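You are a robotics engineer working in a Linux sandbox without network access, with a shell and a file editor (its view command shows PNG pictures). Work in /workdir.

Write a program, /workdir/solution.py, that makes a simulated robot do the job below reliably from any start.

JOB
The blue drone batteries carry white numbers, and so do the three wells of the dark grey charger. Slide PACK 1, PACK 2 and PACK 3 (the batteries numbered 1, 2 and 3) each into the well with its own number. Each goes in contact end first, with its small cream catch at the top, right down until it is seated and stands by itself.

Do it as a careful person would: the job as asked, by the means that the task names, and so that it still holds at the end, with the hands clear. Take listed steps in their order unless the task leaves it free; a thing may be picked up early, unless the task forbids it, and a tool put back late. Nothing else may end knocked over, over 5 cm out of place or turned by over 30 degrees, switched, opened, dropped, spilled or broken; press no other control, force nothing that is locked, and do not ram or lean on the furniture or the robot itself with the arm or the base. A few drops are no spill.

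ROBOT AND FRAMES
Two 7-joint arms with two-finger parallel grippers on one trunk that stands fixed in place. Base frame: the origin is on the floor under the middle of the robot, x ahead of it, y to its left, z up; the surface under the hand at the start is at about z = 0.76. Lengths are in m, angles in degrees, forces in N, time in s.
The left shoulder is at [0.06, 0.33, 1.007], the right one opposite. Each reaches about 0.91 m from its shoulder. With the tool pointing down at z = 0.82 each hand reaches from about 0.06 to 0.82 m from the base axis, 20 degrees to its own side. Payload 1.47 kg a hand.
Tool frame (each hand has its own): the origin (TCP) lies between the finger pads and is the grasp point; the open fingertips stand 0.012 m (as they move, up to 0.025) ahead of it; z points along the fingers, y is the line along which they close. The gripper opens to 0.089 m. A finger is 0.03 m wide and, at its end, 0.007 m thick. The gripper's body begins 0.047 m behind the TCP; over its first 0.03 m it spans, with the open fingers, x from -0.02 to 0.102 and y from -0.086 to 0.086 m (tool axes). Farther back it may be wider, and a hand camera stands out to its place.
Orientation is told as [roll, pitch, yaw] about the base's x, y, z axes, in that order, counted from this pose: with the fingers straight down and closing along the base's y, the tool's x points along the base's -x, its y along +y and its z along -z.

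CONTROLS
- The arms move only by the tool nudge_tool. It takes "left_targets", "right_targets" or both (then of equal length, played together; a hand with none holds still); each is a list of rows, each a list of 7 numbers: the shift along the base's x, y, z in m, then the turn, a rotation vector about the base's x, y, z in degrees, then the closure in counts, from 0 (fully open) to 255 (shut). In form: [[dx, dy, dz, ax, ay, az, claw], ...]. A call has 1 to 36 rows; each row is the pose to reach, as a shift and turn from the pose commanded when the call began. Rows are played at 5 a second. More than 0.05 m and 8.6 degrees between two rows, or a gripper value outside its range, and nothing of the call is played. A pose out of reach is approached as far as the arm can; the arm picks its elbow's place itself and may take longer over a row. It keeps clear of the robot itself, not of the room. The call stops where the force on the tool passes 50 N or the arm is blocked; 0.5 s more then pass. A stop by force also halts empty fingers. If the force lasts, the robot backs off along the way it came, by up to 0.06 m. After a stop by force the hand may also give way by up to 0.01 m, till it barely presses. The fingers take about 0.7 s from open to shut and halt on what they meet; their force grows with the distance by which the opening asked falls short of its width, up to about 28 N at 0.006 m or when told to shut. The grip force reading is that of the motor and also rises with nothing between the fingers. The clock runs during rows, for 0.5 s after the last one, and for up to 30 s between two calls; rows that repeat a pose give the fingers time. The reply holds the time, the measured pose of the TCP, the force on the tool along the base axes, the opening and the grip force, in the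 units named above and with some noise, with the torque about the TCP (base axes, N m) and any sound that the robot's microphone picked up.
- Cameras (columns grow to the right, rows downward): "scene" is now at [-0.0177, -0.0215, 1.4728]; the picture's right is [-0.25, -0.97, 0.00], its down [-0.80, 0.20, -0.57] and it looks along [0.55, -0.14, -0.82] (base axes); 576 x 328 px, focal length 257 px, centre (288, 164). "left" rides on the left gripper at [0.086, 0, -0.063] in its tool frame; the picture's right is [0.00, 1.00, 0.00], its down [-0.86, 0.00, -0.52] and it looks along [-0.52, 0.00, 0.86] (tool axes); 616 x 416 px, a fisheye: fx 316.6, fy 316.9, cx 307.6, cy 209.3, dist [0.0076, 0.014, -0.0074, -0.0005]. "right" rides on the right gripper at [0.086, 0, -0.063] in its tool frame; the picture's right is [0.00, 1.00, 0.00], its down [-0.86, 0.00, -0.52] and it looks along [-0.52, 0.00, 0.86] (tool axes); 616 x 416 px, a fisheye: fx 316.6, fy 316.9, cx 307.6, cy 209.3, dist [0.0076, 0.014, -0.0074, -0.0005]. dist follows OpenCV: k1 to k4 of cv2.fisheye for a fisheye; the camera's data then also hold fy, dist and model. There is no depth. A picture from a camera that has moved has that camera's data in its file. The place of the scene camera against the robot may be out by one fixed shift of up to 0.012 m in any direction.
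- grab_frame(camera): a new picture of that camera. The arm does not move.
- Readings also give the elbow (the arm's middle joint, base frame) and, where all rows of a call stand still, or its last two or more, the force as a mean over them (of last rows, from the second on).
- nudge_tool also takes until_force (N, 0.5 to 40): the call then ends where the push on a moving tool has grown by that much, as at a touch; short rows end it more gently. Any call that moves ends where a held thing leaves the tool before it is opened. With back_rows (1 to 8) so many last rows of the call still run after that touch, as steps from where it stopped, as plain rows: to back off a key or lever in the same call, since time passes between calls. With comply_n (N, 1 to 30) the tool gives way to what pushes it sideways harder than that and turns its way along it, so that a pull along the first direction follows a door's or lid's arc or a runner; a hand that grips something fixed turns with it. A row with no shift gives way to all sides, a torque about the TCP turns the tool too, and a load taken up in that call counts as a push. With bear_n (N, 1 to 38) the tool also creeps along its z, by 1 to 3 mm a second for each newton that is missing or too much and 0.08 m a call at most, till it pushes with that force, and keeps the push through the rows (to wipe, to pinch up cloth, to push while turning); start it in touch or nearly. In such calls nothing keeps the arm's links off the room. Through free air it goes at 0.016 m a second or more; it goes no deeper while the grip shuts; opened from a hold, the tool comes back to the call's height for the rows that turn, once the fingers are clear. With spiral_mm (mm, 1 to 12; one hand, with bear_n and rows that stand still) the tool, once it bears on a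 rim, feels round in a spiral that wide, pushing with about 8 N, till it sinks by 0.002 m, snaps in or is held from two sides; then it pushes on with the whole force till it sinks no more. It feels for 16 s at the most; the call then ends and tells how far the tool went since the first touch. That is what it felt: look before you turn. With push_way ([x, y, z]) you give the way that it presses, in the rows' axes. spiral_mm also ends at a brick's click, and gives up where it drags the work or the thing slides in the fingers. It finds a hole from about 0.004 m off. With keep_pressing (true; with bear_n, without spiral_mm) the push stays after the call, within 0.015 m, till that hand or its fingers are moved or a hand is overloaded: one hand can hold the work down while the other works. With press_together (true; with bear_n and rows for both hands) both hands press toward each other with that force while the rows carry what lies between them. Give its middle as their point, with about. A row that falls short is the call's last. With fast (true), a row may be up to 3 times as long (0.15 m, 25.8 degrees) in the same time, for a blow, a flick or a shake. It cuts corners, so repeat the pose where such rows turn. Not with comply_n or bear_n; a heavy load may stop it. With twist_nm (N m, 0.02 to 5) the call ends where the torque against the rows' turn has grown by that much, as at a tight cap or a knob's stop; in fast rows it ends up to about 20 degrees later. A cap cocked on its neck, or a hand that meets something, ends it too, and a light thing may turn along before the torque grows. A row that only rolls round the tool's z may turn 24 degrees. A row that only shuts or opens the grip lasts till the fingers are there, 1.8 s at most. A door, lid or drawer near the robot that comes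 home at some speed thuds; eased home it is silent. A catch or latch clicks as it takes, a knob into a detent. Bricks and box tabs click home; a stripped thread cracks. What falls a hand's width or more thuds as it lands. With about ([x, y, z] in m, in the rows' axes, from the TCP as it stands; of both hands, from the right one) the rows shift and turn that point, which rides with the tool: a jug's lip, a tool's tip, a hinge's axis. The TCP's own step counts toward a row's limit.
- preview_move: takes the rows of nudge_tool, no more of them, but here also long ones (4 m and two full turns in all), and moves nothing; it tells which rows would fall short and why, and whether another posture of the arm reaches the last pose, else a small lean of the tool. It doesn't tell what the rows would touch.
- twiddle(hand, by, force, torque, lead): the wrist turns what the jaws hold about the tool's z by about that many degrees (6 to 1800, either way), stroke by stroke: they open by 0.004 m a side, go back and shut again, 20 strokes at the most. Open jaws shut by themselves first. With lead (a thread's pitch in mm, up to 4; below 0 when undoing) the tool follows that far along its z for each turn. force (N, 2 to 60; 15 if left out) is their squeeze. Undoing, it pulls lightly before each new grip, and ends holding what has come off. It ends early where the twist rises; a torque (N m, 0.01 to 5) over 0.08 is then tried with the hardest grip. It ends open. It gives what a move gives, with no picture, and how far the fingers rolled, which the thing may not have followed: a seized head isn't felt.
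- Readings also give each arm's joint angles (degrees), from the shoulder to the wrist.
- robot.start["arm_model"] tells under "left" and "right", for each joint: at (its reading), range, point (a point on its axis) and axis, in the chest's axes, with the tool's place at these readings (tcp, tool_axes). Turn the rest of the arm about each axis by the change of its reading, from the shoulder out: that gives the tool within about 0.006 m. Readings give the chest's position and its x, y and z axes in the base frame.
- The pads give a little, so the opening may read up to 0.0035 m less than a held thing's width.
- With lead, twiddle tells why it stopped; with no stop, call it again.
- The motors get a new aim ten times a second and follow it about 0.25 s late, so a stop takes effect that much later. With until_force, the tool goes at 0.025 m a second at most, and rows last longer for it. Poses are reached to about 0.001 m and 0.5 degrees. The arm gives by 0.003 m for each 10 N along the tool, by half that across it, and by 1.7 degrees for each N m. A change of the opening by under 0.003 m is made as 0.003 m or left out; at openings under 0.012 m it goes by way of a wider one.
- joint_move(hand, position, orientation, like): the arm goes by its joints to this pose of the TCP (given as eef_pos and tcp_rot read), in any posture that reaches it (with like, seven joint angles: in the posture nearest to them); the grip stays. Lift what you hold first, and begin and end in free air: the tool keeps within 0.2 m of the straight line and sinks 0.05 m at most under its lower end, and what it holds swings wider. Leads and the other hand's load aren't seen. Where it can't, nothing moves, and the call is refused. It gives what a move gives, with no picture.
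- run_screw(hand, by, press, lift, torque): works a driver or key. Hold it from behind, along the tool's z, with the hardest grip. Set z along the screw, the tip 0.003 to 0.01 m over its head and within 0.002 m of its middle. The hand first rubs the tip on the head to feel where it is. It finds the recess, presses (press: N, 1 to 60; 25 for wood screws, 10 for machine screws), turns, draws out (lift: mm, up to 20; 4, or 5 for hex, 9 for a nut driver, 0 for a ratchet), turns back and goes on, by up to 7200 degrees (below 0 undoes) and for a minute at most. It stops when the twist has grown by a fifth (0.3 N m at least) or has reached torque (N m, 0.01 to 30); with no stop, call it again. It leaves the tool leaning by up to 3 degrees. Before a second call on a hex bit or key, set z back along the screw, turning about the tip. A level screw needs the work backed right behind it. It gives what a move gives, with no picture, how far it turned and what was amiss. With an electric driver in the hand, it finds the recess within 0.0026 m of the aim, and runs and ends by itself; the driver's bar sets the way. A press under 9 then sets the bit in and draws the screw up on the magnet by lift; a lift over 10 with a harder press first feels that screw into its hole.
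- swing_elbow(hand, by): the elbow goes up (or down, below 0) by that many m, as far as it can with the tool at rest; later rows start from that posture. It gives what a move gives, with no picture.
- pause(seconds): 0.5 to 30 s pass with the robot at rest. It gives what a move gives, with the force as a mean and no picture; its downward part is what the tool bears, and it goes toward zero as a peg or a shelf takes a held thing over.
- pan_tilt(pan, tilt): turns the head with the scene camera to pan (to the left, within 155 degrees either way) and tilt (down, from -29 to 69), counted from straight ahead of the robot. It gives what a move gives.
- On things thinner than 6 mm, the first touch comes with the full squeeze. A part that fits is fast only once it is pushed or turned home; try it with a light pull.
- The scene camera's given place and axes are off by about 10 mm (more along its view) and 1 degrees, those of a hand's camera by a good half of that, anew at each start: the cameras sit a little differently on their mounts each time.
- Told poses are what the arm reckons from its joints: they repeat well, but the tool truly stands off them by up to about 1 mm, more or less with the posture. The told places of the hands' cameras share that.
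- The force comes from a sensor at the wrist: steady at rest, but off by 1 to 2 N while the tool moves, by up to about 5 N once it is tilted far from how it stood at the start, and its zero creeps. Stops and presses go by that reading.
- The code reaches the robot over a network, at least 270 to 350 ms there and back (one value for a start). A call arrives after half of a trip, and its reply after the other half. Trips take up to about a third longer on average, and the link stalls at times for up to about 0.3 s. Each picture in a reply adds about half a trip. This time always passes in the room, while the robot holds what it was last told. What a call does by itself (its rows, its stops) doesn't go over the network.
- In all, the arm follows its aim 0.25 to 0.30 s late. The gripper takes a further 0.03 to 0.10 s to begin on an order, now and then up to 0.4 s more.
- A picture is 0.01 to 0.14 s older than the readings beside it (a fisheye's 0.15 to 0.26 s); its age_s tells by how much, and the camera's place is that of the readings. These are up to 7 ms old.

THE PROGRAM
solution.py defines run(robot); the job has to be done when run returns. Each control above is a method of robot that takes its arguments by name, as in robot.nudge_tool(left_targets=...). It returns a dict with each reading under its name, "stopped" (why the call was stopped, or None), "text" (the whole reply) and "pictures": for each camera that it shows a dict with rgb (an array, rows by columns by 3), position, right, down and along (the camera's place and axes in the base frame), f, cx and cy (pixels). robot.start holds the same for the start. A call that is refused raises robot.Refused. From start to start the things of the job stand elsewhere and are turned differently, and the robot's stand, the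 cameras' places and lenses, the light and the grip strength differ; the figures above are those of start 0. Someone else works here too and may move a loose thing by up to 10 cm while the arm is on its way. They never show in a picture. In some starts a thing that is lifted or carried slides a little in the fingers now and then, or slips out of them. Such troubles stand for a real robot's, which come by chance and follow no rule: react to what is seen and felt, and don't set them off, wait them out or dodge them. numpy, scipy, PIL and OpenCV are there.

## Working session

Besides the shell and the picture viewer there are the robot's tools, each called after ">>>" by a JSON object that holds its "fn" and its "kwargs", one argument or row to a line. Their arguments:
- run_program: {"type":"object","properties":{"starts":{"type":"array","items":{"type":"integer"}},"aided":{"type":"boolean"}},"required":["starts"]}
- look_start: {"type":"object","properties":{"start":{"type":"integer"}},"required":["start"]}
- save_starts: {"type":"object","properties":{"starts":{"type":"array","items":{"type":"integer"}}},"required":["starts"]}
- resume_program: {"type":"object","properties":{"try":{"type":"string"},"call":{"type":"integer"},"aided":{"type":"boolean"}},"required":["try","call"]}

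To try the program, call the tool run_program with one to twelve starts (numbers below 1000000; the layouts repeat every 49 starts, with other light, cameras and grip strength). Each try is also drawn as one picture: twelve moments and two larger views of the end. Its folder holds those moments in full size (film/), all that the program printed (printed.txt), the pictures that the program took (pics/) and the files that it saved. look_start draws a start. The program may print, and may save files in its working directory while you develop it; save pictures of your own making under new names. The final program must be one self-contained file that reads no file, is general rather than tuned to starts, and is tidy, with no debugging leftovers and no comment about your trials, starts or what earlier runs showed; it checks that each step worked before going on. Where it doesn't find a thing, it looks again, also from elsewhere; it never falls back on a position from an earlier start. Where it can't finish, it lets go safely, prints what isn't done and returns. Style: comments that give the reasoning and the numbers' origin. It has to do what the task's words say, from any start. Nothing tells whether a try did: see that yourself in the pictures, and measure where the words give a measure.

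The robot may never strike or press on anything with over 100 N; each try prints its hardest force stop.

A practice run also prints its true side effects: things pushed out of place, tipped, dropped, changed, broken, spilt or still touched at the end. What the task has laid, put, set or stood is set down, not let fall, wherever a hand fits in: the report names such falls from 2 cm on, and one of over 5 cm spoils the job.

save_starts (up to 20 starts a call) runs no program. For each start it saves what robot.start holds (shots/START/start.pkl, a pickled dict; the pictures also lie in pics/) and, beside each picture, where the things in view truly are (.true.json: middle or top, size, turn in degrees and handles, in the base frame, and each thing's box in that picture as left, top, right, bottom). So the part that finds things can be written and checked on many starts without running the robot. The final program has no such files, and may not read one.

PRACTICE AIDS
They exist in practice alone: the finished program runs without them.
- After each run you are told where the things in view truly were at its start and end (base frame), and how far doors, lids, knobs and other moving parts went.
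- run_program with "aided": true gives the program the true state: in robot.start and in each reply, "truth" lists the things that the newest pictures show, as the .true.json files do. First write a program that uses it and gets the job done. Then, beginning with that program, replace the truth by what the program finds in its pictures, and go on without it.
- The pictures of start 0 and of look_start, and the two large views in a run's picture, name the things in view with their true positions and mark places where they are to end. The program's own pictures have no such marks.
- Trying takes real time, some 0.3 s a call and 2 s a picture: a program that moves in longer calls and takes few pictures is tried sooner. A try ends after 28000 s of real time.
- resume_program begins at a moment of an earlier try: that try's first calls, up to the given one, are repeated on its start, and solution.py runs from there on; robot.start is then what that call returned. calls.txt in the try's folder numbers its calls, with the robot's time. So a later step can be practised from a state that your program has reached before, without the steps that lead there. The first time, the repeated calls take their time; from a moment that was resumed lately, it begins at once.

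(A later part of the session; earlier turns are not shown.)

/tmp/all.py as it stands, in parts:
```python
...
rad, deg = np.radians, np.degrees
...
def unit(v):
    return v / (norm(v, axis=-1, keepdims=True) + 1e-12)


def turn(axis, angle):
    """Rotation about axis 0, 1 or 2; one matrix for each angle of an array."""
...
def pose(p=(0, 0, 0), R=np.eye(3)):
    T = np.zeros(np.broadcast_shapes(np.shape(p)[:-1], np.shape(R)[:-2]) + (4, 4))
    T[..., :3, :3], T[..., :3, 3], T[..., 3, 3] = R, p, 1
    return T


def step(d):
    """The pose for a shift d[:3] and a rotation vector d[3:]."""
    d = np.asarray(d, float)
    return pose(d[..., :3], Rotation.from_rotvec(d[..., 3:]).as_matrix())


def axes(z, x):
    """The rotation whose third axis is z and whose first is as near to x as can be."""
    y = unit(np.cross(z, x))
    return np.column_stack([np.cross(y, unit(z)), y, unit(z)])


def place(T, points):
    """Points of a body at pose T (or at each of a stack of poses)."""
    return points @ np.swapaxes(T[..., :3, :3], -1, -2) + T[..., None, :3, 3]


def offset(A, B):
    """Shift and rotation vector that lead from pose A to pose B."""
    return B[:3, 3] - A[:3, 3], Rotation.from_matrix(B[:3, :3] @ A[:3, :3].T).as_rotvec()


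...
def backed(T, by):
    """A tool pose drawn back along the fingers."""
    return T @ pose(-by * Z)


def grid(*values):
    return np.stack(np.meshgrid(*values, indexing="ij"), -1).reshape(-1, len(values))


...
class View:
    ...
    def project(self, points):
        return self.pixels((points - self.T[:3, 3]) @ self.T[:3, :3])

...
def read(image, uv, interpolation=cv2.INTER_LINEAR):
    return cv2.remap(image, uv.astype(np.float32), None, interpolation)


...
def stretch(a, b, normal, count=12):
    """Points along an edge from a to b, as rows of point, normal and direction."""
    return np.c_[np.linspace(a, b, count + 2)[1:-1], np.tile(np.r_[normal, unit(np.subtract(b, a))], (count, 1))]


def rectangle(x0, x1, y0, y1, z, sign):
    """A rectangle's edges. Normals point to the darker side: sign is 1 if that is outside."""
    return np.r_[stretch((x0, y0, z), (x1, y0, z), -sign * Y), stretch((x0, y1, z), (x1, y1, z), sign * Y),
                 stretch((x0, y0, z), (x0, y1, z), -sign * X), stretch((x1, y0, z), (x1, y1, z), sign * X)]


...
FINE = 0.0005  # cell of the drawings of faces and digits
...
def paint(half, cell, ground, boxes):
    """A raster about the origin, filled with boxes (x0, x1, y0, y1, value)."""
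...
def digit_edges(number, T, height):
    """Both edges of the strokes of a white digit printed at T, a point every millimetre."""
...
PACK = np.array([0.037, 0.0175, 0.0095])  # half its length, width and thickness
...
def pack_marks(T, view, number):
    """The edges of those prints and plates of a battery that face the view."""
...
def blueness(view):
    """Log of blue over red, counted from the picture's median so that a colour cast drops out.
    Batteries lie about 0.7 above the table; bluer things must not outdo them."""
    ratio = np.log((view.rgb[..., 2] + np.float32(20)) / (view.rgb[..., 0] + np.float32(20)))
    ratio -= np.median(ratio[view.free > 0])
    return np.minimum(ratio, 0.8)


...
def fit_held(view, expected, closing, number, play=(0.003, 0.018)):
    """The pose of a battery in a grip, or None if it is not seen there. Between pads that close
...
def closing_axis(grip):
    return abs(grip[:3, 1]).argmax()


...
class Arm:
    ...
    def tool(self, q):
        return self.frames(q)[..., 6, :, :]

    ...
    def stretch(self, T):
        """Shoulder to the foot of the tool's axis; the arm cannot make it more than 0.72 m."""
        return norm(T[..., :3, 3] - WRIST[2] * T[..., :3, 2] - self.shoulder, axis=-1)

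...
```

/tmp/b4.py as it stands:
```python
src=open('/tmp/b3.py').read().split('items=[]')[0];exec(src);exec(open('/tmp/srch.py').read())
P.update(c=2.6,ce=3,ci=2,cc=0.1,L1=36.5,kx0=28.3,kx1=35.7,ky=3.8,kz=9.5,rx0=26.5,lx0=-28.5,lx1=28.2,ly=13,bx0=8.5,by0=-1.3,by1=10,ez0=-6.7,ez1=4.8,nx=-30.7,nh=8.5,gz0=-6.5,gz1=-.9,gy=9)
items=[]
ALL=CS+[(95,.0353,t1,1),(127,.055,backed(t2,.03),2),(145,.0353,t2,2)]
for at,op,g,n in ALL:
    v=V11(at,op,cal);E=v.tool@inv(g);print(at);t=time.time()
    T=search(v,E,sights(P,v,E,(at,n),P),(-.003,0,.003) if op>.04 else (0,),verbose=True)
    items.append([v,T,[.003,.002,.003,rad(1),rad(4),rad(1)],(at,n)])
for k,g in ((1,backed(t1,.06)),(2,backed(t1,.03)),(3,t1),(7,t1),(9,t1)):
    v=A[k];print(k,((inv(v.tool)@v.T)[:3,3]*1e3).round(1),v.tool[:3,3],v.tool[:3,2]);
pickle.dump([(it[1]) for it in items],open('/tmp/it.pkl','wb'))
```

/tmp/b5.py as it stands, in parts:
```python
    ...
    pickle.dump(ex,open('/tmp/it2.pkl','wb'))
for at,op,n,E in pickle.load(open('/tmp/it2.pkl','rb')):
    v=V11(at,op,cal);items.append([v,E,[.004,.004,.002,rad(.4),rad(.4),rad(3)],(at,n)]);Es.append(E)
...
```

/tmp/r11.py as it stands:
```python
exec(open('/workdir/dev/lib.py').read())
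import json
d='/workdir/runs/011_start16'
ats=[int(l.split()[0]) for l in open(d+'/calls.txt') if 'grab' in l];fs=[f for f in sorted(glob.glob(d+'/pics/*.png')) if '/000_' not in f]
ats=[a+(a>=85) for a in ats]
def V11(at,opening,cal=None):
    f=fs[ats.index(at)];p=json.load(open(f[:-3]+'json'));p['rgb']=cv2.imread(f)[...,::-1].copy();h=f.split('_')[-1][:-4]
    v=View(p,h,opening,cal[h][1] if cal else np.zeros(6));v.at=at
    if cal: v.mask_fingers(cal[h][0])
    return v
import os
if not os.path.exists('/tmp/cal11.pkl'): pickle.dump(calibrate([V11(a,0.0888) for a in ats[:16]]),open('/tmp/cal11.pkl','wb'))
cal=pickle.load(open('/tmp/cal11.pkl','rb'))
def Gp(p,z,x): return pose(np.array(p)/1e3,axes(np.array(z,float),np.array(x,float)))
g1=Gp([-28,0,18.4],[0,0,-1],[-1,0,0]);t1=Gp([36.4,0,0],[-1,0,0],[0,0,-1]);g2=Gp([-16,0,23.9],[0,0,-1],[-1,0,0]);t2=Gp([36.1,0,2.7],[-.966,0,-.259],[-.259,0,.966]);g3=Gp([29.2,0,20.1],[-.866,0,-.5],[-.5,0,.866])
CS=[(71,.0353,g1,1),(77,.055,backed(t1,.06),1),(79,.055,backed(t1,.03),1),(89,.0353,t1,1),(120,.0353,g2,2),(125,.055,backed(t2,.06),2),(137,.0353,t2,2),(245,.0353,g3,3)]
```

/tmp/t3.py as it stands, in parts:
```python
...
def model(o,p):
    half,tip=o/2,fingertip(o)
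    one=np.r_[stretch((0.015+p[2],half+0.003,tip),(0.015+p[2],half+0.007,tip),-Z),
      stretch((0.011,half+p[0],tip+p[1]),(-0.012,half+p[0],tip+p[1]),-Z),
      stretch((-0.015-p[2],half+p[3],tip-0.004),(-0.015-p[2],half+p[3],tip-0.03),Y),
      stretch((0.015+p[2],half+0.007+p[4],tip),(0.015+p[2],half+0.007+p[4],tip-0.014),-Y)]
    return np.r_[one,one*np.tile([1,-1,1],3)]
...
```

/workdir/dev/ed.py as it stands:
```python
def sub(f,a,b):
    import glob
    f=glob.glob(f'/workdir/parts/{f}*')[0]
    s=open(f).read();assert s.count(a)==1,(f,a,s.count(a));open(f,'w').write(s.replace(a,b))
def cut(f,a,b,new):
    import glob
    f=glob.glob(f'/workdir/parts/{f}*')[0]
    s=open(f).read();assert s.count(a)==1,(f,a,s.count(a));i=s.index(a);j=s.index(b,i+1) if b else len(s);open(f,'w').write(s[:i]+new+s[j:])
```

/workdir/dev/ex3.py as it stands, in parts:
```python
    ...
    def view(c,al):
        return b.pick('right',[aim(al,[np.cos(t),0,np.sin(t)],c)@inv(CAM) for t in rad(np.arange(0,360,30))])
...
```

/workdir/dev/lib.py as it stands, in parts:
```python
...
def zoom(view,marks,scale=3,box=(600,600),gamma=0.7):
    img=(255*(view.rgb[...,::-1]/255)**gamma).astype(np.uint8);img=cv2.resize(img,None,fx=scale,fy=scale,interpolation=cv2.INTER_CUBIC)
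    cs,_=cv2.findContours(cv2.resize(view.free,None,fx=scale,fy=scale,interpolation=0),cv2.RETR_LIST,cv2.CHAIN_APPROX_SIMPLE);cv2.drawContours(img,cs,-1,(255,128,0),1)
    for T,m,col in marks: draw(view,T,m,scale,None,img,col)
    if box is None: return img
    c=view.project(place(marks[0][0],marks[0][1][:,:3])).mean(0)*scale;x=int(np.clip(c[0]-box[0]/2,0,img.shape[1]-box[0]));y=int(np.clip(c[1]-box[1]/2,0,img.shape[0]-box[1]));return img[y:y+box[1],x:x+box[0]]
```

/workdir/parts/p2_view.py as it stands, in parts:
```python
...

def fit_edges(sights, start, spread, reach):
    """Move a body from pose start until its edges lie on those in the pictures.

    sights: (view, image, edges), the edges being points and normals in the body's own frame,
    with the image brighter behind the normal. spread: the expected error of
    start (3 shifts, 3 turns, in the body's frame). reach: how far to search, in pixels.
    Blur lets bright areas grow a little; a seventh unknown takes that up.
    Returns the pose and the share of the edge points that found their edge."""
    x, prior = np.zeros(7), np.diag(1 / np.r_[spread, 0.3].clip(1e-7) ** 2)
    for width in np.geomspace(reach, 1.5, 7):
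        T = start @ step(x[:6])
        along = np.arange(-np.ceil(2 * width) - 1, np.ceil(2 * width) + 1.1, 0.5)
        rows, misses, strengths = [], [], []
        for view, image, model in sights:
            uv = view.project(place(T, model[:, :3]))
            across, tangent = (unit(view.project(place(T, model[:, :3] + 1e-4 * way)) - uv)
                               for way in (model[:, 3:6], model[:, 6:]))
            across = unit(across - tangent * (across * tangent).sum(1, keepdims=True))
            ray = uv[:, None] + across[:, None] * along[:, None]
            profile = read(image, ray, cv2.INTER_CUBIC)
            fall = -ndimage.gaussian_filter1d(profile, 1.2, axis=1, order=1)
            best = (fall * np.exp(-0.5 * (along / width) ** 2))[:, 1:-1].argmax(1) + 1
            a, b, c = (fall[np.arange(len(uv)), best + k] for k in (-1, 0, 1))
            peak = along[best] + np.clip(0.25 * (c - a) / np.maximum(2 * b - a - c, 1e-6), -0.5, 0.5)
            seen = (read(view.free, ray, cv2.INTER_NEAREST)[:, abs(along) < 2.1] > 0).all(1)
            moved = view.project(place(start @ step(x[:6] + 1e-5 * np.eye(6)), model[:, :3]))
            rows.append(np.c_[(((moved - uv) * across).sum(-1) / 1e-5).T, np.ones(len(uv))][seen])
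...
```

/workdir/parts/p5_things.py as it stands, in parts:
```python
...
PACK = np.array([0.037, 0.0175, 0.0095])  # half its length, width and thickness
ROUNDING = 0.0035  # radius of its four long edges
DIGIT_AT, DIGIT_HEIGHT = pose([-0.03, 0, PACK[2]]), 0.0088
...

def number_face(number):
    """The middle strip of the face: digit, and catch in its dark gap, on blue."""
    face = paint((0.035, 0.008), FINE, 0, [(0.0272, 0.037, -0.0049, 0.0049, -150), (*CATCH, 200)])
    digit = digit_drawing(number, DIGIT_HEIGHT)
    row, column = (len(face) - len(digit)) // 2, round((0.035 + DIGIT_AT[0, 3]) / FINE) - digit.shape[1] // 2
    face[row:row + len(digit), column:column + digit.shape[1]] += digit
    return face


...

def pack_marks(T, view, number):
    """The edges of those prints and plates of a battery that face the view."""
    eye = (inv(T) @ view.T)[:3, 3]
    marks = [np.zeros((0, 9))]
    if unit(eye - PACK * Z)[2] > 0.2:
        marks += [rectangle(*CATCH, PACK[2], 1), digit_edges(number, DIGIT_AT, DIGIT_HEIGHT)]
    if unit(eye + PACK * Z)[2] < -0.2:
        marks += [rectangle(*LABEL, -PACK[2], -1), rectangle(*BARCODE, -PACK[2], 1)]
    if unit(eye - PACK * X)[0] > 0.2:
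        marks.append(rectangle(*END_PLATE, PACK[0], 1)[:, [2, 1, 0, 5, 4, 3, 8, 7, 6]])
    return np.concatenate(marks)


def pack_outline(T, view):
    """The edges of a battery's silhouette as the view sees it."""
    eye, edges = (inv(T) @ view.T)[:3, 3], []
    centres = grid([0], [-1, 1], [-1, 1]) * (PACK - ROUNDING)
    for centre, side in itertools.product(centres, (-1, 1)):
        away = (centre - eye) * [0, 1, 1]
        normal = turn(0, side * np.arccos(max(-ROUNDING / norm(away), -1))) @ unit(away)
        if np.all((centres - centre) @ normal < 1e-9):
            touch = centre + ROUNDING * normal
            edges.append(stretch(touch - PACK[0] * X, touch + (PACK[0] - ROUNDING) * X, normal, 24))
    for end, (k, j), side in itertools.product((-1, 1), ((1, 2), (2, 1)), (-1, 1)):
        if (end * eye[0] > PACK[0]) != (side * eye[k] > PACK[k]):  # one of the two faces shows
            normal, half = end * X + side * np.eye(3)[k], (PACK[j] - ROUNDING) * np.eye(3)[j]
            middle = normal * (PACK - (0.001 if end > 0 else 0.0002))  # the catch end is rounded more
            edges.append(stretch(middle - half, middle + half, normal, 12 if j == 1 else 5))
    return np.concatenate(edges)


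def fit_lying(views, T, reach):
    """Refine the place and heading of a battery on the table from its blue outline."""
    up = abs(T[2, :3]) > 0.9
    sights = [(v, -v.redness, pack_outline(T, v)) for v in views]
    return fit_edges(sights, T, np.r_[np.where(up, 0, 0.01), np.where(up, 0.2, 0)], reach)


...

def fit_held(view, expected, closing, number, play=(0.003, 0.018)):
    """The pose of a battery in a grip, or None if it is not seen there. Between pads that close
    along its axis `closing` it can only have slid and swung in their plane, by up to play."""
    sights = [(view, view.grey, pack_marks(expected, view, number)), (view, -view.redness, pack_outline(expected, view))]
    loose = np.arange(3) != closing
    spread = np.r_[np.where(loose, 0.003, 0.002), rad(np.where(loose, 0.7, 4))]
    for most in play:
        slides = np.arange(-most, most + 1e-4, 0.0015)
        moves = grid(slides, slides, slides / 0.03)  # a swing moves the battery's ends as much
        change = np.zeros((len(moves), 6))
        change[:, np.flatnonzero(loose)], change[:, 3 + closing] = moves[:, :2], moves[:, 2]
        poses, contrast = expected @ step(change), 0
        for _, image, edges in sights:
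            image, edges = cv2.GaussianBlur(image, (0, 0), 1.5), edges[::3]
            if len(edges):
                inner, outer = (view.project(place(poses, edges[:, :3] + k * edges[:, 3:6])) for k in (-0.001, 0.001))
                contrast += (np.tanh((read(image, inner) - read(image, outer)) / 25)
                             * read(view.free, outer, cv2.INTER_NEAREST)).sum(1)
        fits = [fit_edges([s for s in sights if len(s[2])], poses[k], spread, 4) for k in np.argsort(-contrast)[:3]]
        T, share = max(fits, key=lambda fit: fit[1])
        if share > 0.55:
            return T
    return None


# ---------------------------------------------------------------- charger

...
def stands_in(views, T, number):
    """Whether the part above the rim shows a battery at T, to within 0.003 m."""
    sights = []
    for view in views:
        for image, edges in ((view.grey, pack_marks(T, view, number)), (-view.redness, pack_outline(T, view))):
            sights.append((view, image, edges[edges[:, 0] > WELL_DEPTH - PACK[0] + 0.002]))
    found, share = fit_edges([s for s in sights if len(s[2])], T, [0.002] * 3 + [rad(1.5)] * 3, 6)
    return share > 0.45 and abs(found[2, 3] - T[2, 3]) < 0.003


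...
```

View /workdir/v/a.png

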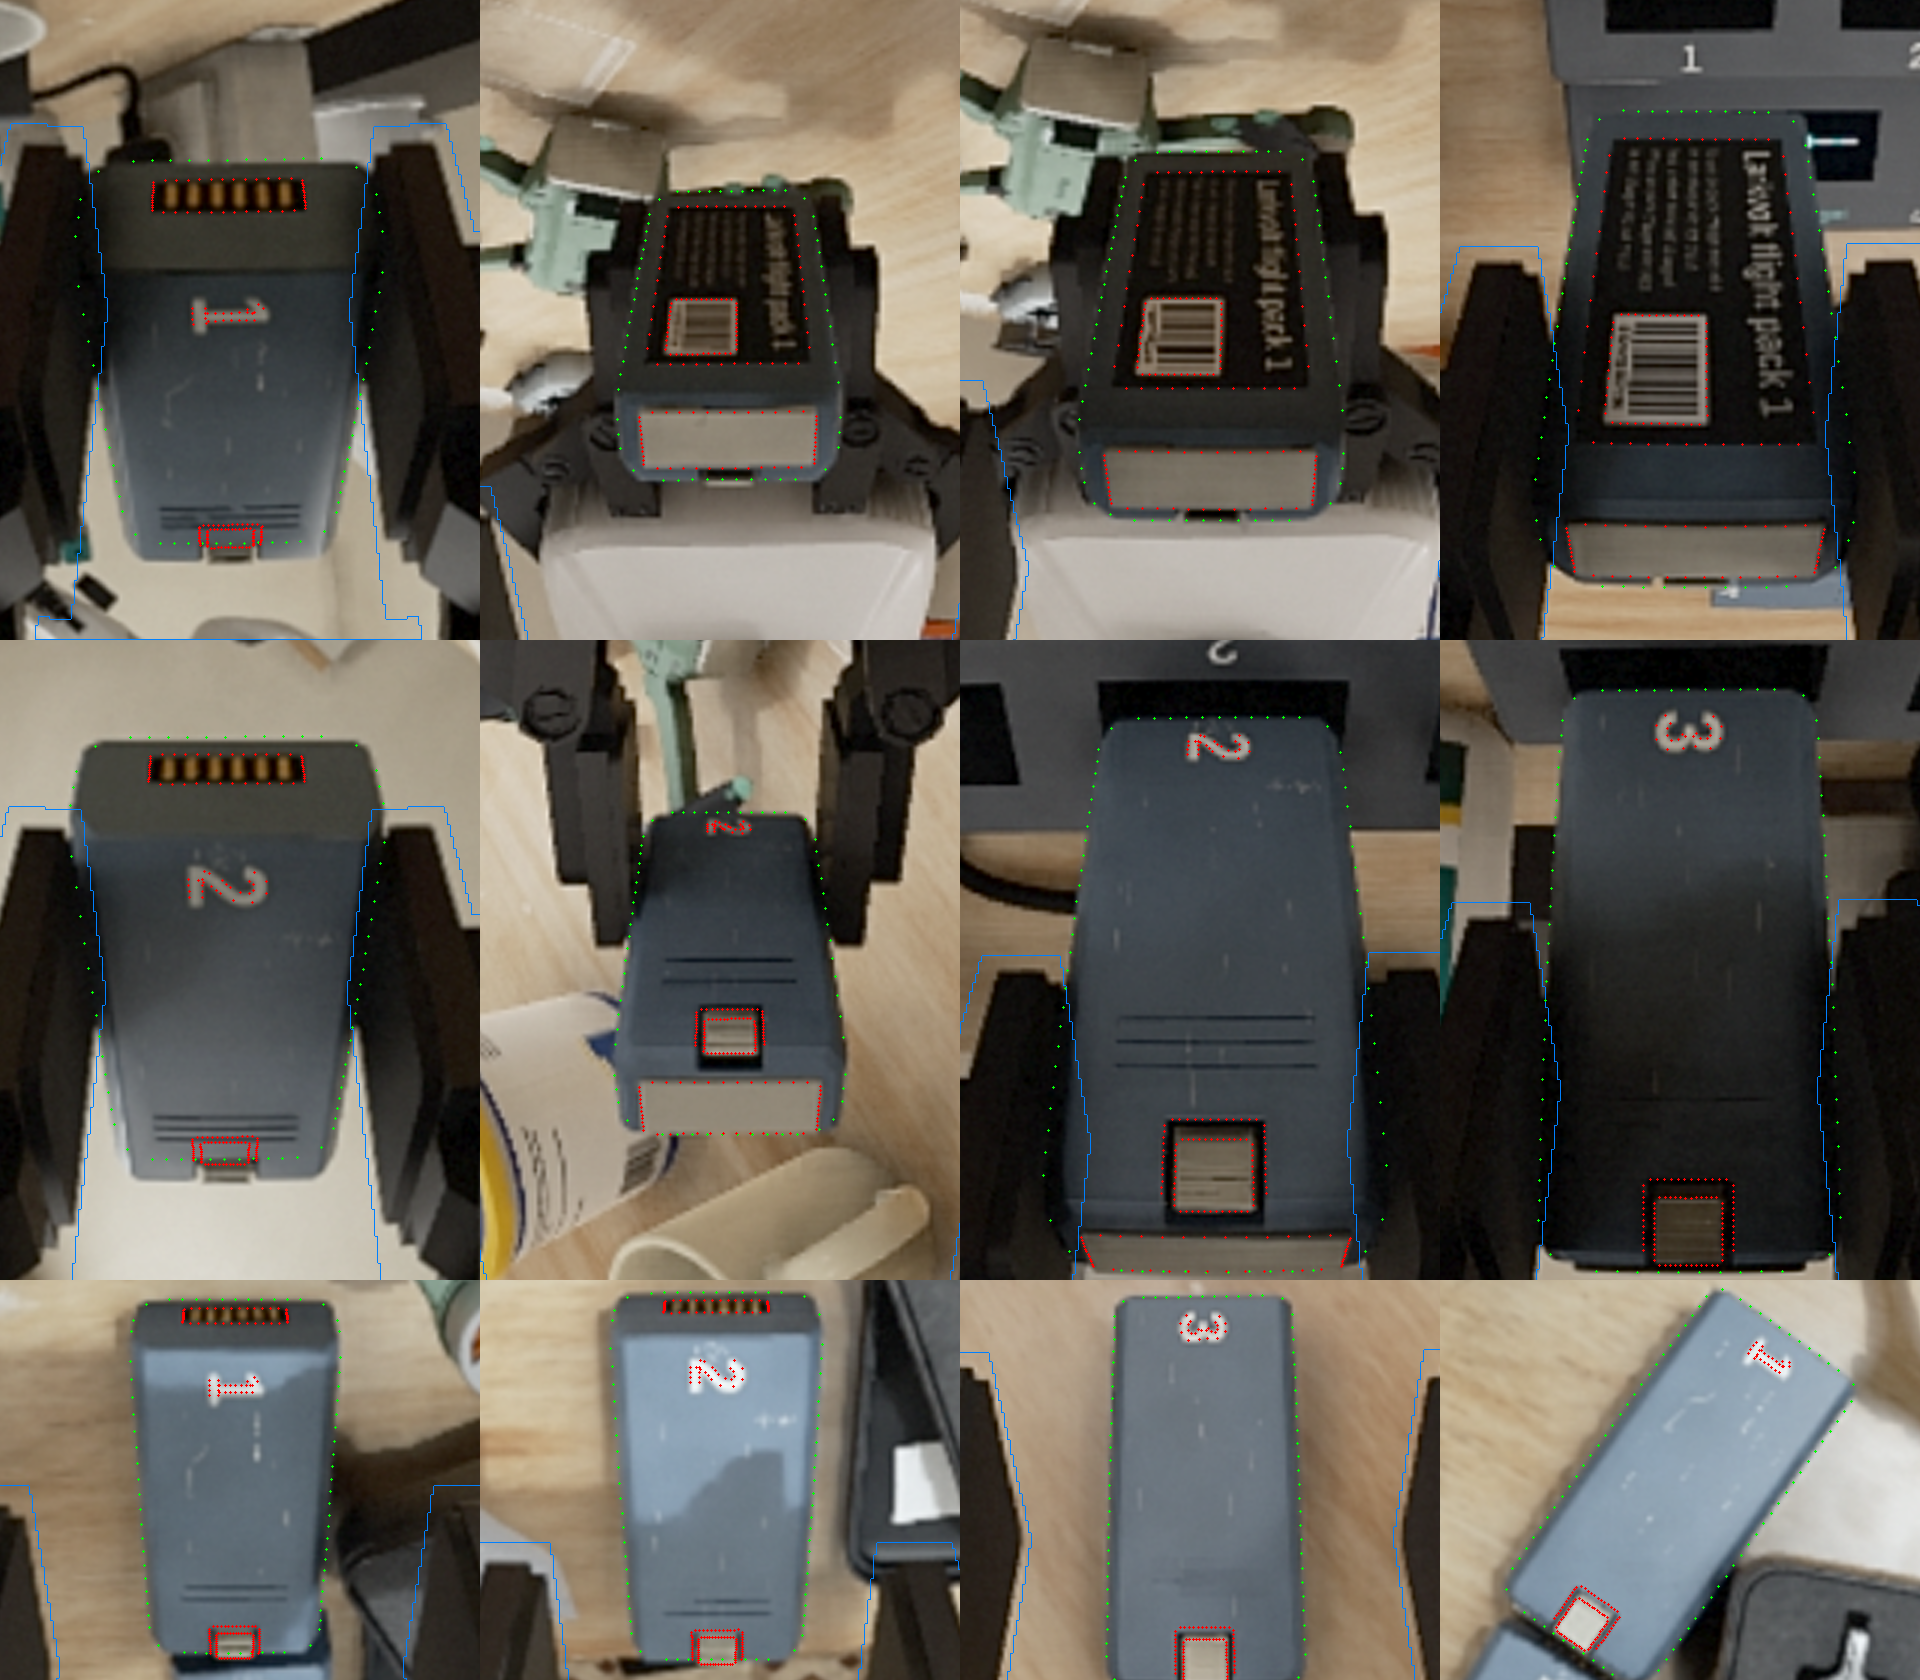

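```bash
cd /workdir; sed -i 's/^for at,op,n,E in pickle.load/items[0][1]=Es[0];items[4][1]=Es[4];items[0][2]=items[4][2]=[.002,.002,.001,rad(1),rad(.7),rad(1)];P=pickle.load(open("\/tmp\/P.pkl","rb"))\nfor at,op,n,E in pickle.load/' /tmp/b5.py; python /tmp/b5.py
```

```text
c 3.74±0.13, ce 3.80±0.23, ci 2.62±0.17, cc -0.22±0.20, L1 37.09±0.11, kx0 28.43±0.08, kx1 36.10±0.08, ky 3.78±0.03, kz 9.01±0.11, rx0 26.15±0.08, ry 5.01±0.03, lx0 -28.53±0.46, lx1 28.21±0.14, ly 13.04±0.11, bx0 8.70±0.17, bx1 25.34±0.19, by0 -1.23±0.07, by1 9.98±0.07, ez0 -6.75±0.16, ez1 4.45±0.11, ey 13.44±0.05, nx -30.58±0.12, nh 8.62±0.08, ny 0.08±0.05, gz0 -6.61±0.23, gz1 -0.86±0.20, gy 8.96±0.06
[0.68 0.9  0.95 0.95 0.68 0.81 0.88 0.94 0.97 0.88 0.88 0.82 0.83 0.91 0.81 0.9  0.91]
grow [-0.1  0.2  0.1  0.1 -0.   0.1  0.1 -0.1 -0.  -0.   0.1 -0.1 -0.   0.2 -0.1 -0.1  0. ]
(71, 1) [array([ 0.6, -0.1, -0.5]), array([-1. ,  0.1, -0. ])]
(77, 1) [array([-2.9,  2.8,  5.9]), array([-0.3, -2.9, -0.7])]
(79, 1) [array([-2.5,  3.2,  7. ]), array([-0.5, -2.9, -0.4])]
(89, 1) [array([-2.8,  0.5,  7.1]), array([-1.7, -2.9, -0.7])]
(120, 2) [array([ 0.7, -0.1, -0.6]), array([-0.4,  0. , -0. ])]
(125, 2) [array([-6.6,  0.9,  4. ]), array([-0.6, -2.5,  0.3])]
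(137, 2) [array([-0.4, -0.1, -0.8]), array([-0.2, -0.8,  0. ])]
(245, 3) [array([ 1. , -0. ,  0.1]), array([0.1, 3. , 0. ])]
(95, 1) [array([-2.8,  0.4,  7.2]), array([-1.4, -3. , -0.5])]
(127, 2) [array([ 0.2, -0.1,  0.7]), array([-0.1, -0.6,  0.3])]
(145, 2) [array([-0.3,  0. , -0.7]), array([ 0.5, -1. ,  0. ])]
(64, 1) [array([ 0.9, -0. , -0.4]), array([-0.1, -0.1, -0.1])]
(114, 2) [array([ 1.3,  0.1, -1.3]), array([ 0.1, -0. ,  0.1])]
(236, 3) [array([ 0.5, -0. , -0.2]), array([-0.1,  0.1,  0. ])]
(59, 1) [array([ 0.1,  0. , -0.8]), array([-0. , -0.1, -0. ])]
(109, 2) [array([ 0.2, -0. , -1.2]), array([-0.1, -0. ,  0.1])]
(230, 3) [array([ 0.3, -0. , -0.5]), array([0.1, 0. , 0. ])]
```

```bash
cd /workdir; cat > /tmp/b6.py <<'E'
exec(open('/workdir/dev/ed.py').read())
sub('p2','''def fit_edges(sights, start, spread, reach):''','''def project_edges(view, T, edges):
    """The pixels of a body's edge points, and the edges' normals in the picture."""
    uv = view.project(place(T, edges[:, :3]))
    across, tangent = (unit(view.project(place(T, edges[:, :3] + 1e-4 * way)) - uv)
                       for way in (edges[:, 3:6], edges[:, 6:]))
    return uv, unit(across - tangent * (across * tangent).sum(1, keepdims=True))


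def edge_contrast(view, drawings, poses, width):
    """For each of some like poses, the share of a body's edge points across which the picture
    darkens as it should. drawings: (log image, edges); a step of 0.25 in the log counts as clear."""
    total = count = 0
    for image, edges in drawings:
        image = cv2.GaussianBlur(image, (0, 0), 0.5 * width)
        across = width * project_edges(view, poses[len(poses) // 2], edges)[1]
        uv = view.project(place(poses, edges[:, :3]))
        free = read(view.free, uv, cv2.INTER_NEAREST)
        total += (np.tanh((read(image, uv - across) - read(image, uv + across)) / 0.25) * free).sum(1)
        count += np.maximum(free.sum(1), len(edges) / 2)
    return total / count


def fit_edges(sights, start, spread, reach):''')
cut('p2','''            uv = view.project(place(T, model[:, :3]))
            across, tangent''','''            ray = uv''','''            uv, across = project_edges(view, T, model)
''')
cut('p5','ROUNDING = 0.0035','def number_face','''# Its corners: an eight-sided section, which narrows by 0.0026 m a side towards the catch end.
HULL = np.concatenate([grid([x], [inset - y, y - inset], [inset - z, z - inset])
                       for x, inset in ((-0.037, 0), (0.0334, 0), (0.037, 0.0026))
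                       for y, z in ((0.0175, 0.0058 + 0.6 * inset), (0.0138 + 0.6 * inset, 0.0095))])
DIGIT_AT, DIGIT_HEIGHT = pose([-0.0306, 0, PACK[2]]), 0.0086
LABEL, BARCODE = (-0.0286, 0.0282, -0.013, 0.013), (0.0087, 0.0253, -0.0012, 0.01)
CATCH, RECESS = (0.0284, 0.0361, -0.0038, 0.0038), (0.0262, 0.035, -0.005, 0.005)
END_PLATE, CONTACTS = (-0.0067, 0.0045, -0.0135, 0.0135), (-0.0066, -0.0009, -0.009, 0.009)  # z, then y
LABEL_FACE = paint((0.034, 0.015), FINE, 0.45, [(*LABEL, 0.15), (-0.028, 0.024, -0.011, -0.007, 0.4), (*BARCODE, 0.85)])


''')
sub('p5','[(0.0272, 0.037, -0.0049, 0.0049, -150), (*CATCH, 200)]','[(*RECESS, -120), (*CATCH, 200)]')
cut('p5','def pack_marks','def fit_lying','''def pack_marks(T, view, number):
    """The edges of those prints and plates of a battery that face the view."""
    eye = (inv(T) @ view.T)[:3, 3]
    marks = [np.zeros((0, 9))]
    if unit(eye - PACK * Z)[2] > 0.2:
        marks += [rectangle(*CATCH, PACK[2] - 0.0004, 1), rectangle(*RECESS, PACK[2], -1)[:36],  # open at the end
                  digit_edges(number, DIGIT_AT, DIGIT_HEIGHT)]
    if unit(eye + PACK * Z)[2] < -0.2:
        marks += [rectangle(*LABEL, -PACK[2], -1), rectangle(*BARCODE, -PACK[2], 1)]
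    for end, plate in ((1, END_PLATE), (-1, CONTACTS)):
        if end * unit(eye - end * PACK * X)[0] > 0.2:
            marks.append(rectangle(*plate, end * PACK[0], end)[:, [2, 1, 0, 5, 4, 3, 8, 7, 6]])
    return np.concatenate(marks)


def pack_outline(T, view):
    """The edges of a battery's silhouette as the view sees it, a point every 0.0025 m."""
    eye, edges = (inv(T) @ view.T)[:3, 3], []
    rays = HULL - eye
    seen = rays @ axes(-eye, np.eye(3)[abs(eye).argmin()])
    ring = cv2.convexHull((seen[:, :2] / seen[:, 2:]).astype(np.float32), returnPoints=False)[:, 0]
    for a, b in zip(ring, np.roll(ring, -1)):
        normal = np.cross(unit(rays[a]), rays[b])  # as long as the edge looks
        edges.append(stretch(HULL[a], HULL[b], unit(normal) * np.sign(normal @ eye), int(norm(normal) / 0.0025)))
    return np.concatenate(edges)


def pack_sights(T, view, number):
    return [(view, view.grey, pack_marks(T, view, number)), (view, -view.redness, pack_outline(T, view))]


''')
cut('p5','def fit_held','# ---------------------------------------------------------------- charger','''def fit_held(view, expected, grip, number, sideways=(0,)):
    """The pose of a battery in a grip (None if it is not seen there), and whether it has slid.

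    Between the pads it can only slide and swing in their plane; sideways allows for a view
    from the other arm. A view tells little about depth, so the pose at which it was gripped
    stands, but for a small correction, unless another one fits clearly better."""
    closing, pads = closing_axis(grip), pose((grip @ pose(0.012 * Z))[:3, 3])
    loose, slides = np.arange(3) != closing, np.arange(-0.012, 0.0121, 0.0015)
    logs = np.log(view.grey + 10), 2 * blueness(view)

    def refine(T, shift, swing):
        sights = pack_sights(T, view, number)
        T = fit_edges(sights, T, np.r_[np.where(loose, shift, 0.002), rad(np.where(loose, 0.7, swing))], 4)[0]
        return edge_contrast(view, [(log, s[2]) for log, s in zip(logs, sights)], T[None], 1.5)[0], T

    score, best = unmoved = refine(expected, 0.001, 0.7)
    moves = grid(slides, slides, rad(np.arange(-15, 16, 2.5)), sideways)
    change = np.zeros((len(moves), 6))
    change[:, [*np.flatnonzero(loose), 3 + closing, closing]] = moves
    for swing in rad([0, 28, -28, 56, -56]):
        middle = expected @ pads @ pose(R=turn(closing, swing))
        poses = middle @ step(change) @ inv(pads)
        drawings = [(log, s[2][::3]) for log, s in zip(logs, pack_sights(middle @ inv(pads), view, number))]
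        coarse = edge_contrast(view, drawings, poses, 2.5)
        peaks = np.flatnonzero(coarse == ndimage.maximum_filter(coarse.reshape(len(slides), len(slides), -1, len(sideways)), 3).ravel())
        for k in peaks[np.argsort(-coarse[peaks])[:4]]:
            found, T = refine(poses[k], 0.003, 3)
            if found - 0.05 - 0.1 * abs(swing) > score:
                score, best = found - 0.05 - 0.1 * abs(swing), T
        if score > 0.6:
            break
    return best if score > 0.35 else None, best is not unmoved[1]


''')
sub('p5','''        for image, edges in ((view.grey, pack_marks(T, view, number)), (-view.redness, pack_outline(T, view))):''','''        for _, image, edges in pack_sights(T, view, number):''')
sub('p2','''        for view, image, model in sights:
''','''        for view, image, model in (sight for sight in sights if len(sight[2])):
''')
sub('p2','''    for image, edges in drawings:
''','''    for image, edges in (drawing for drawing in drawings if len(drawing[1])):
''')
sub('p5','fit_edges([s for s in sights if len(s[2])], T, [0.002]','fit_edges(sights, T, [0.002]')
E
cat dev/ed.py; python /tmp/b6.py; cat > /tmp/b7.py <<'E'
exec(open('/tmp/r11.py').read())
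_ec=edge_contrast
def edge_contrast(v,d,p,w):
    r=_ec(v,d,p,w)
    if len(p)==1: SC.append(round(float(r[0]),2))
    return r
for at,op,g,n in CS+[(95,.0353,t1,1),(127,.055,backed(t2,.03),2),(145,.0353,t2,2)]+[(a,.0353,g3,3) for a in(243,247,249,251,256,258,260,262,264,270,272,274)]:
    v=V11(at,op,cal);E=v.tool@inv(g);SC=[];t=time.time()
    T,sl=fit_held(v,E,g if op<.04 else (g1 if n==1 else g2),n,(0,) if op<.04 else (-.003,0,.003))
    print(at,sl,SC[:6],len(SC),T is not None and [(x*s).round(1) for x,s in zip(offset(np.eye(4),inv(E)@T),(1e3,57.3))],round(time.time()-t,1))
E
python /tmp/b7.py
```

```text
def sub(f,a,b):
    import glob
    f=glob.glob(f'/workdir/parts/{f}*')[0]
    s=open(f).read();assert s.count(a)==1,(f,a,s.count(a));open(f,'w').write(s.replace(a,b))
def cut(f,a,b,new):
    import glob
    f=glob.glob(f'/workdir/parts/{f}*')[0]
    s=open(f).read();assert s.count(a)==1,(f,a,s.count(a));i=s.index(a);j=s.index(b,i+1) if b else len(s);open(f,'w').write(s[:i]+new+s[j:])
71 True [0.3, 0.3, 0.5, 0.41, 0.49, 0.4] 21 [array([ 1.2,  0.1, -2.8]), array([-0.6,  3. ,  0.3])] 0.4
77 True [0.28, 0.78, 0.78, 0.77, 0.82] 5 [array([-2.7,  2.7,  5.8]), array([-0.1, -2.7, -0.6])] 0.2
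79 True [0.17, 0.7, 0.71, 0.72, 0.47] 5 [array([-2.6,  3.2,  7.1]), array([-0.4, -2.9, -0.3])] 0.1
89 True [0.27, 0.85, 0.85, 0.56, 0.85] 5 [array([-2.7,  0.3,  7.1]), array([-0.8, -2.8, -0.3])] 0.1
120 True [0.31, 0.56, 0.55, 0.4, 0.31, 0.4] 21 [array([ 1.5, -0.2, -3.8]), array([-0.6,  3.3, -0.2])] 0.4
125 True [0.24, 0.75, 0.75, 0.75, 0.74] 5 [array([-6.7,  1. ,  3.8]), array([-0.5, -2.3,  0.2])] 0.1
137 False [0.79, 0.79, 0.78, 0.78, 0.78] 5 [array([-0.5, -0.1, -0.9]), array([-0.2, -0.7, -0. ])] 0.1
245 True [0.83, 0.89, 0.79, 0.78, 0.61] 5 [array([ 0.7, -0. , -0.6]), array([-0.1,  4.4, -0.1])] 0.1
95 True [0.22, 0.86, 0.86, 0.85, 0.87] 5 [array([-2.7,  0.2,  7.1]), array([-0.7, -2.9, -0.2])] 0.1
127 False [0.82, 0.82, 0.66, 0.82, 0.82] 5 [array([-0.1, -0. ,  0.4]), array([-0.1, -0.2,  0.3])] 0.1
145 False [0.74, 0.74, 0.73, 0.72, 0.74] 5 [array([-0.5, -0. , -0.9]), array([ 0.2, -0.6,  0. ])] 0.1
243 True [0.86, 0.91, 0.73, 0.73, 0.64] 5 [array([ 0.7, -0. , -0.7]), array([-0.1,  4.7, -0.1])] 0.1
247 False [0.77, 0.82, 0.72, 0.81, 0.72] 5 [array([ 1.3, -0. ,  0.8]), array([-0.1,  0.7,  0. ])] 0.1
249 False [0.82, 0.86, 0.68, 0.7, 0.79] 5 [array([ 1.4, -0. ,  0.9]), array([-0.2,  0.9,  0. ])] 0.1
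251 False [0.83, 0.87, 0.74, 0.77, 0.78] 5 [array([ 1.4, -0. ,  0.9]), array([-0.1,  0.8,  0. ])] 0.1
256 False [0.78, 0.8, 0.74, 0.74, 0.74] 5 [array([1.3, 0. , 0.9]), array([-0.1,  0.7,  0. ])] 0.1
258 False [0.76, 0.78, 0.73, 0.73, 0.47] 5 [array([1.3, 0. , 0.8]), array([-0. ,  0.7,  0. ])] 0.1
260 False [0.83, 0.86, 0.78, 0.55, 0.84] 5 [array([ 1.4, -0. ,  0.9]), array([-0.1,  0.7,  0. ])] 0.1
262 True [0.61, 0.81, 0.77, 0.76, 0.51] 5 [array([ 0.9, -0. , -0.2]), array([-0.2,  3.4,  0. ])] 0.1
264 False [0.85, 0.87, 0.82, 0.42, 0.85] 5 [array([ 1.4, -0. ,  0.9]), array([-0.2,  0.7,  0.1])] 0.1
270 False [0.66, 0.64, 0.7, 0.69, 0.68] 5 [array([ 0.2, -0.1, -0.5]), array([-0.1,  0. ,  0.2])] 0.1
272 False [0.68, 0.68, 0.66, 0.66, 0.65] 5 [array([ 0.2, -0.1, -0.6]), array([0.1, 0.2, 0.2])] 0.1
274 True [0.71, 0.82, 0.58, 0.53, 0.81] 5 [array([ 1.3, -0.1,  0.3]), array([-0. ,  3.3,  0.2])] 0.1
```

```bash
cd /workdir; cat > /tmp/b8.py <<'E'
exec(open('/tmp/r11.py').read())
out=[]
for at,g,n,d in((245,g3,3,[.0005,0,0,0,0,0]),(245,g3,3,[.0007,0,-.0006,0,rad(4.4),0]),(120,g2,2,[.0013,0,0,0,0,0]),(120,g2,2,[.0015,0,-.0038,0,rad(3.3),0])):
    v=V11(at,.0353,cal);T=v.tool@inv(g)@step(d);S=pack_sights(T,v,n)
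    T,_=fit_edges(S,T,[.0005,.002,.0005,rad(.7),rad(.1),rad(.7)],3);print([(x*s).round(1) for x,s in zip(offset(np.eye(4),g@inv(v.tool)@T),(1e3,57.3))])
    out.append(zoom(v,[(T,S[1][2],(0,255,0)),(T,S[0][2],(0,0,255))],4,(500,900),.5))
cv2.imwrite('/workdir/v/a.png',np.hstack(out))
E
python /tmp/b8.py
```

```text
[array([ 1.4, -0. ,  0.7]), array([-0.1,  0. ,  0.1])]
[array([ 0.7, -0. , -0.6]), array([-0.1,  4.4, -0.1])]
[array([ 0.8, -0.2, -0.7]), array([-0.5,  0. , -0.1])]
[array([ 1.4, -0.1, -3.8]), array([-0.5,  3.3,  0.1])]
```

View /workdir/v/a.png

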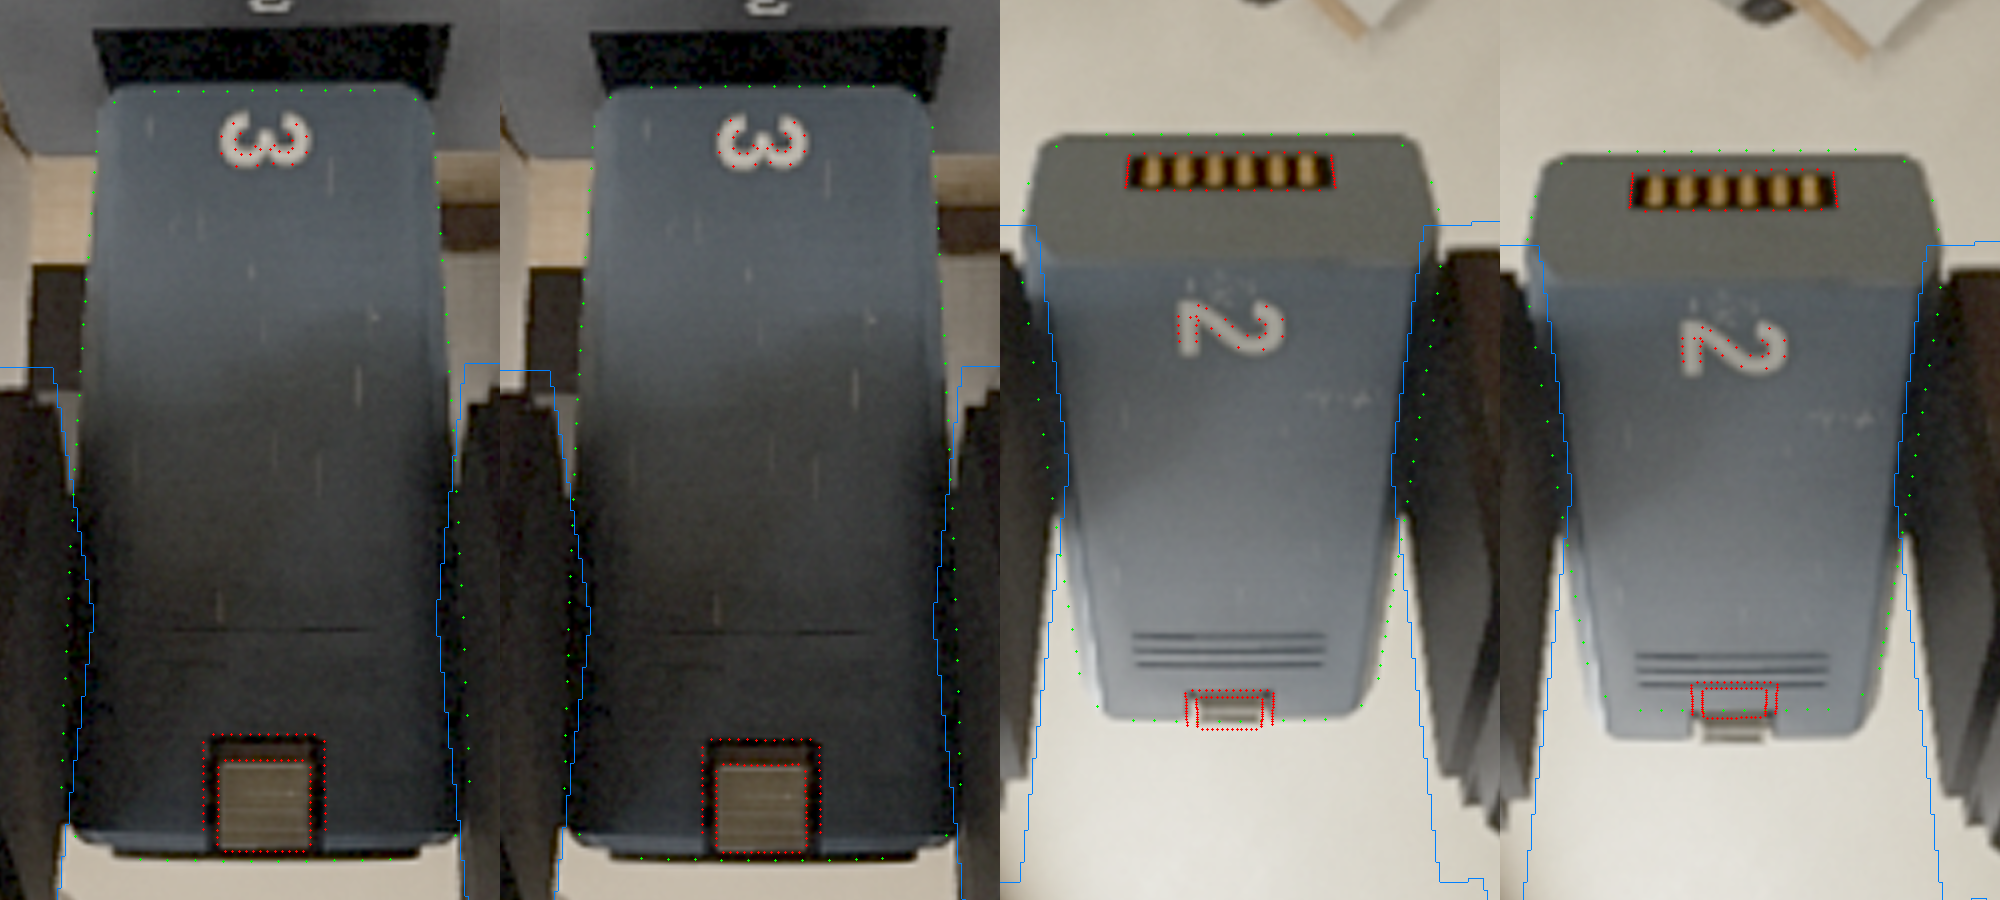

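```bash
cd /workdir; cat > /tmp/b9.py <<'E'
exec(open('/workdir/dev/ed.py').read())
cut('p5','''        marks += [rectangle(*CATCH, PACK[2] - 0.0004''','''    if unit(eye + PACK * Z)''','''        marks.append(digit_edges(number, DIGIT_AT, DIGIT_HEIGHT))
        if eye[0] > 0:  # the catch slopes away from the contact end; its recess has three sides
            marks += [rectangle(*CATCH, PACK[2] - 0.0004, 1), rectangle(*RECESS, PACK[2], -1)[:36]]
''')
sub('p5','''            if found - 0.05 - 0.1 * abs(swing) > score:
                score, best = found - 0.05 - 0.1 * abs(swing), T
''','''            found -= 0.1 + 0.1 * abs(swing)
            if found > score:
                score, best = found, T
''')
sub('p5','score > 0.6:\n            break','score > 0.55:\n            break')
sub('p5','return best if score > 0.35','return best if score > 0.3')
E
python /tmp/b9.py; python /tmp/b7.py
```

```text
71 False [0.74, 0.74, 0.73, 0.73, 0.74] 5 [array([ 0.7, -0. , -0.6]), array([-0.9,  0.3,  0. ])] 0.1
77 True [0.28, 0.78, 0.78, 0.77, 0.82] 5 [array([-2.7,  2.7,  5.8]), array([-0.1, -2.7, -0.6])] 0.2
79 True [0.17, 0.7, 0.71, 0.72, 0.47] 5 [array([-2.6,  3.2,  7.1]), array([-0.4, -2.9, -0.3])] 0.2
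89 True [0.27, 0.85, 0.85, 0.56, 0.85] 5 [array([-2.7,  0.3,  7.1]), array([-0.8, -2.8, -0.3])] 0.1
120 False [0.69, 0.71, 0.71, 0.49, 0.69] 5 [array([ 0.7, -0. , -0.7]), array([-0.5,  0.2,  0.1])] 0.1
125 True [0.24, 0.75, 0.75, 0.74, 0.69] 5 [array([-6.8,  1. ,  3.7]), array([-0.4, -2.3,  0.2])] 0.2
137 False [0.79, 0.79, 0.78, 0.78, 0.78] 5 [array([-0.5, -0.1, -0.9]), array([-0.2, -0.7, -0. ])] 0.1
245 False [0.83, 0.89, 0.79, 0.78, 0.61] 5 [array([ 1.3, -0. ,  0.9]), array([-0.1,  0.8,  0. ])] 0.1
95 True [0.22, 0.86, 0.86, 0.85, 0.87] 5 [array([-2.7,  0.2,  7.1]), array([-0.7, -2.9, -0.2])] 0.1
127 False [0.82, 0.82, 0.66, 0.82, 0.83] 5 [array([-0.1, -0. ,  0.4]), array([-0.1, -0.2,  0.3])] 0.2
145 False [0.74, 0.74, 0.73, 0.72, 0.74] 5 [array([-0.5, -0. , -0.9]), array([ 0.2, -0.6,  0. ])] 0.1
243 False [0.86, 0.91, 0.73, 0.73, 0.64] 5 [array([ 1.3, -0. ,  0.9]), array([-0.2,  1.2, -0. ])] 0.1
247 False [0.77, 0.82, 0.72, 0.81, 0.72] 5 [array([ 1.3, -0. ,  0.8]), array([-0.1,  0.7,  0. ])] 0.1
249 False [0.82, 0.86, 0.68, 0.7, 0.79] 5 [array([ 1.4, -0. ,  0.9]), array([-0.2,  0.9,  0. ])] 0.1
251 False [0.83, 0.87, 0.74, 0.77, 0.78] 5 [array([ 1.4, -0. ,  0.9]), array([-0.1,  0.8,  0. ])] 0.1
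256 False [0.78, 0.8, 0.74, 0.74, 0.74] 5 [array([1.3, 0. , 0.9]), array([-0.1,  0.7,  0. ])] 0.1
258 False [0.76, 0.78, 0.73, 0.73, 0.47] 5 [array([1.3, 0. , 0.8]), array([-0. ,  0.7,  0. ])] 0.1
260 False [0.83, 0.86, 0.78, 0.55, 0.84] 5 [array([ 1.4, -0. ,  0.9]), array([-0.1,  0.7,  0. ])] 0.1
262 True [0.61, 0.81, 0.77, 0.76, 0.51] 5 [array([ 0.9, -0. , -0.2]), array([-0.2,  3.4,  0. ])] 0.1
264 False [0.85, 0.87, 0.82, 0.42, 0.85] 5 [array([ 1.4, -0. ,  0.9]), array([-0.2,  0.7,  0.1])] 0.1
270 False [0.66, 0.64, 0.7, 0.69, 0.68] 5 [array([ 0.2, -0.1, -0.5]), array([-0.1,  0. ,  0.2])] 0.1
272 False [0.68, 0.68, 0.66, 0.66, 0.65] 5 [array([ 0.2, -0.1, -0.6]), array([0.1, 0.2, 0.2])] 0.1
274 True [0.71, 0.82, 0.58, 0.53, 0.81] 5 [array([ 1.3, -0.1,  0.3]), array([-0. ,  3.3,  0.2])] 0.1
```

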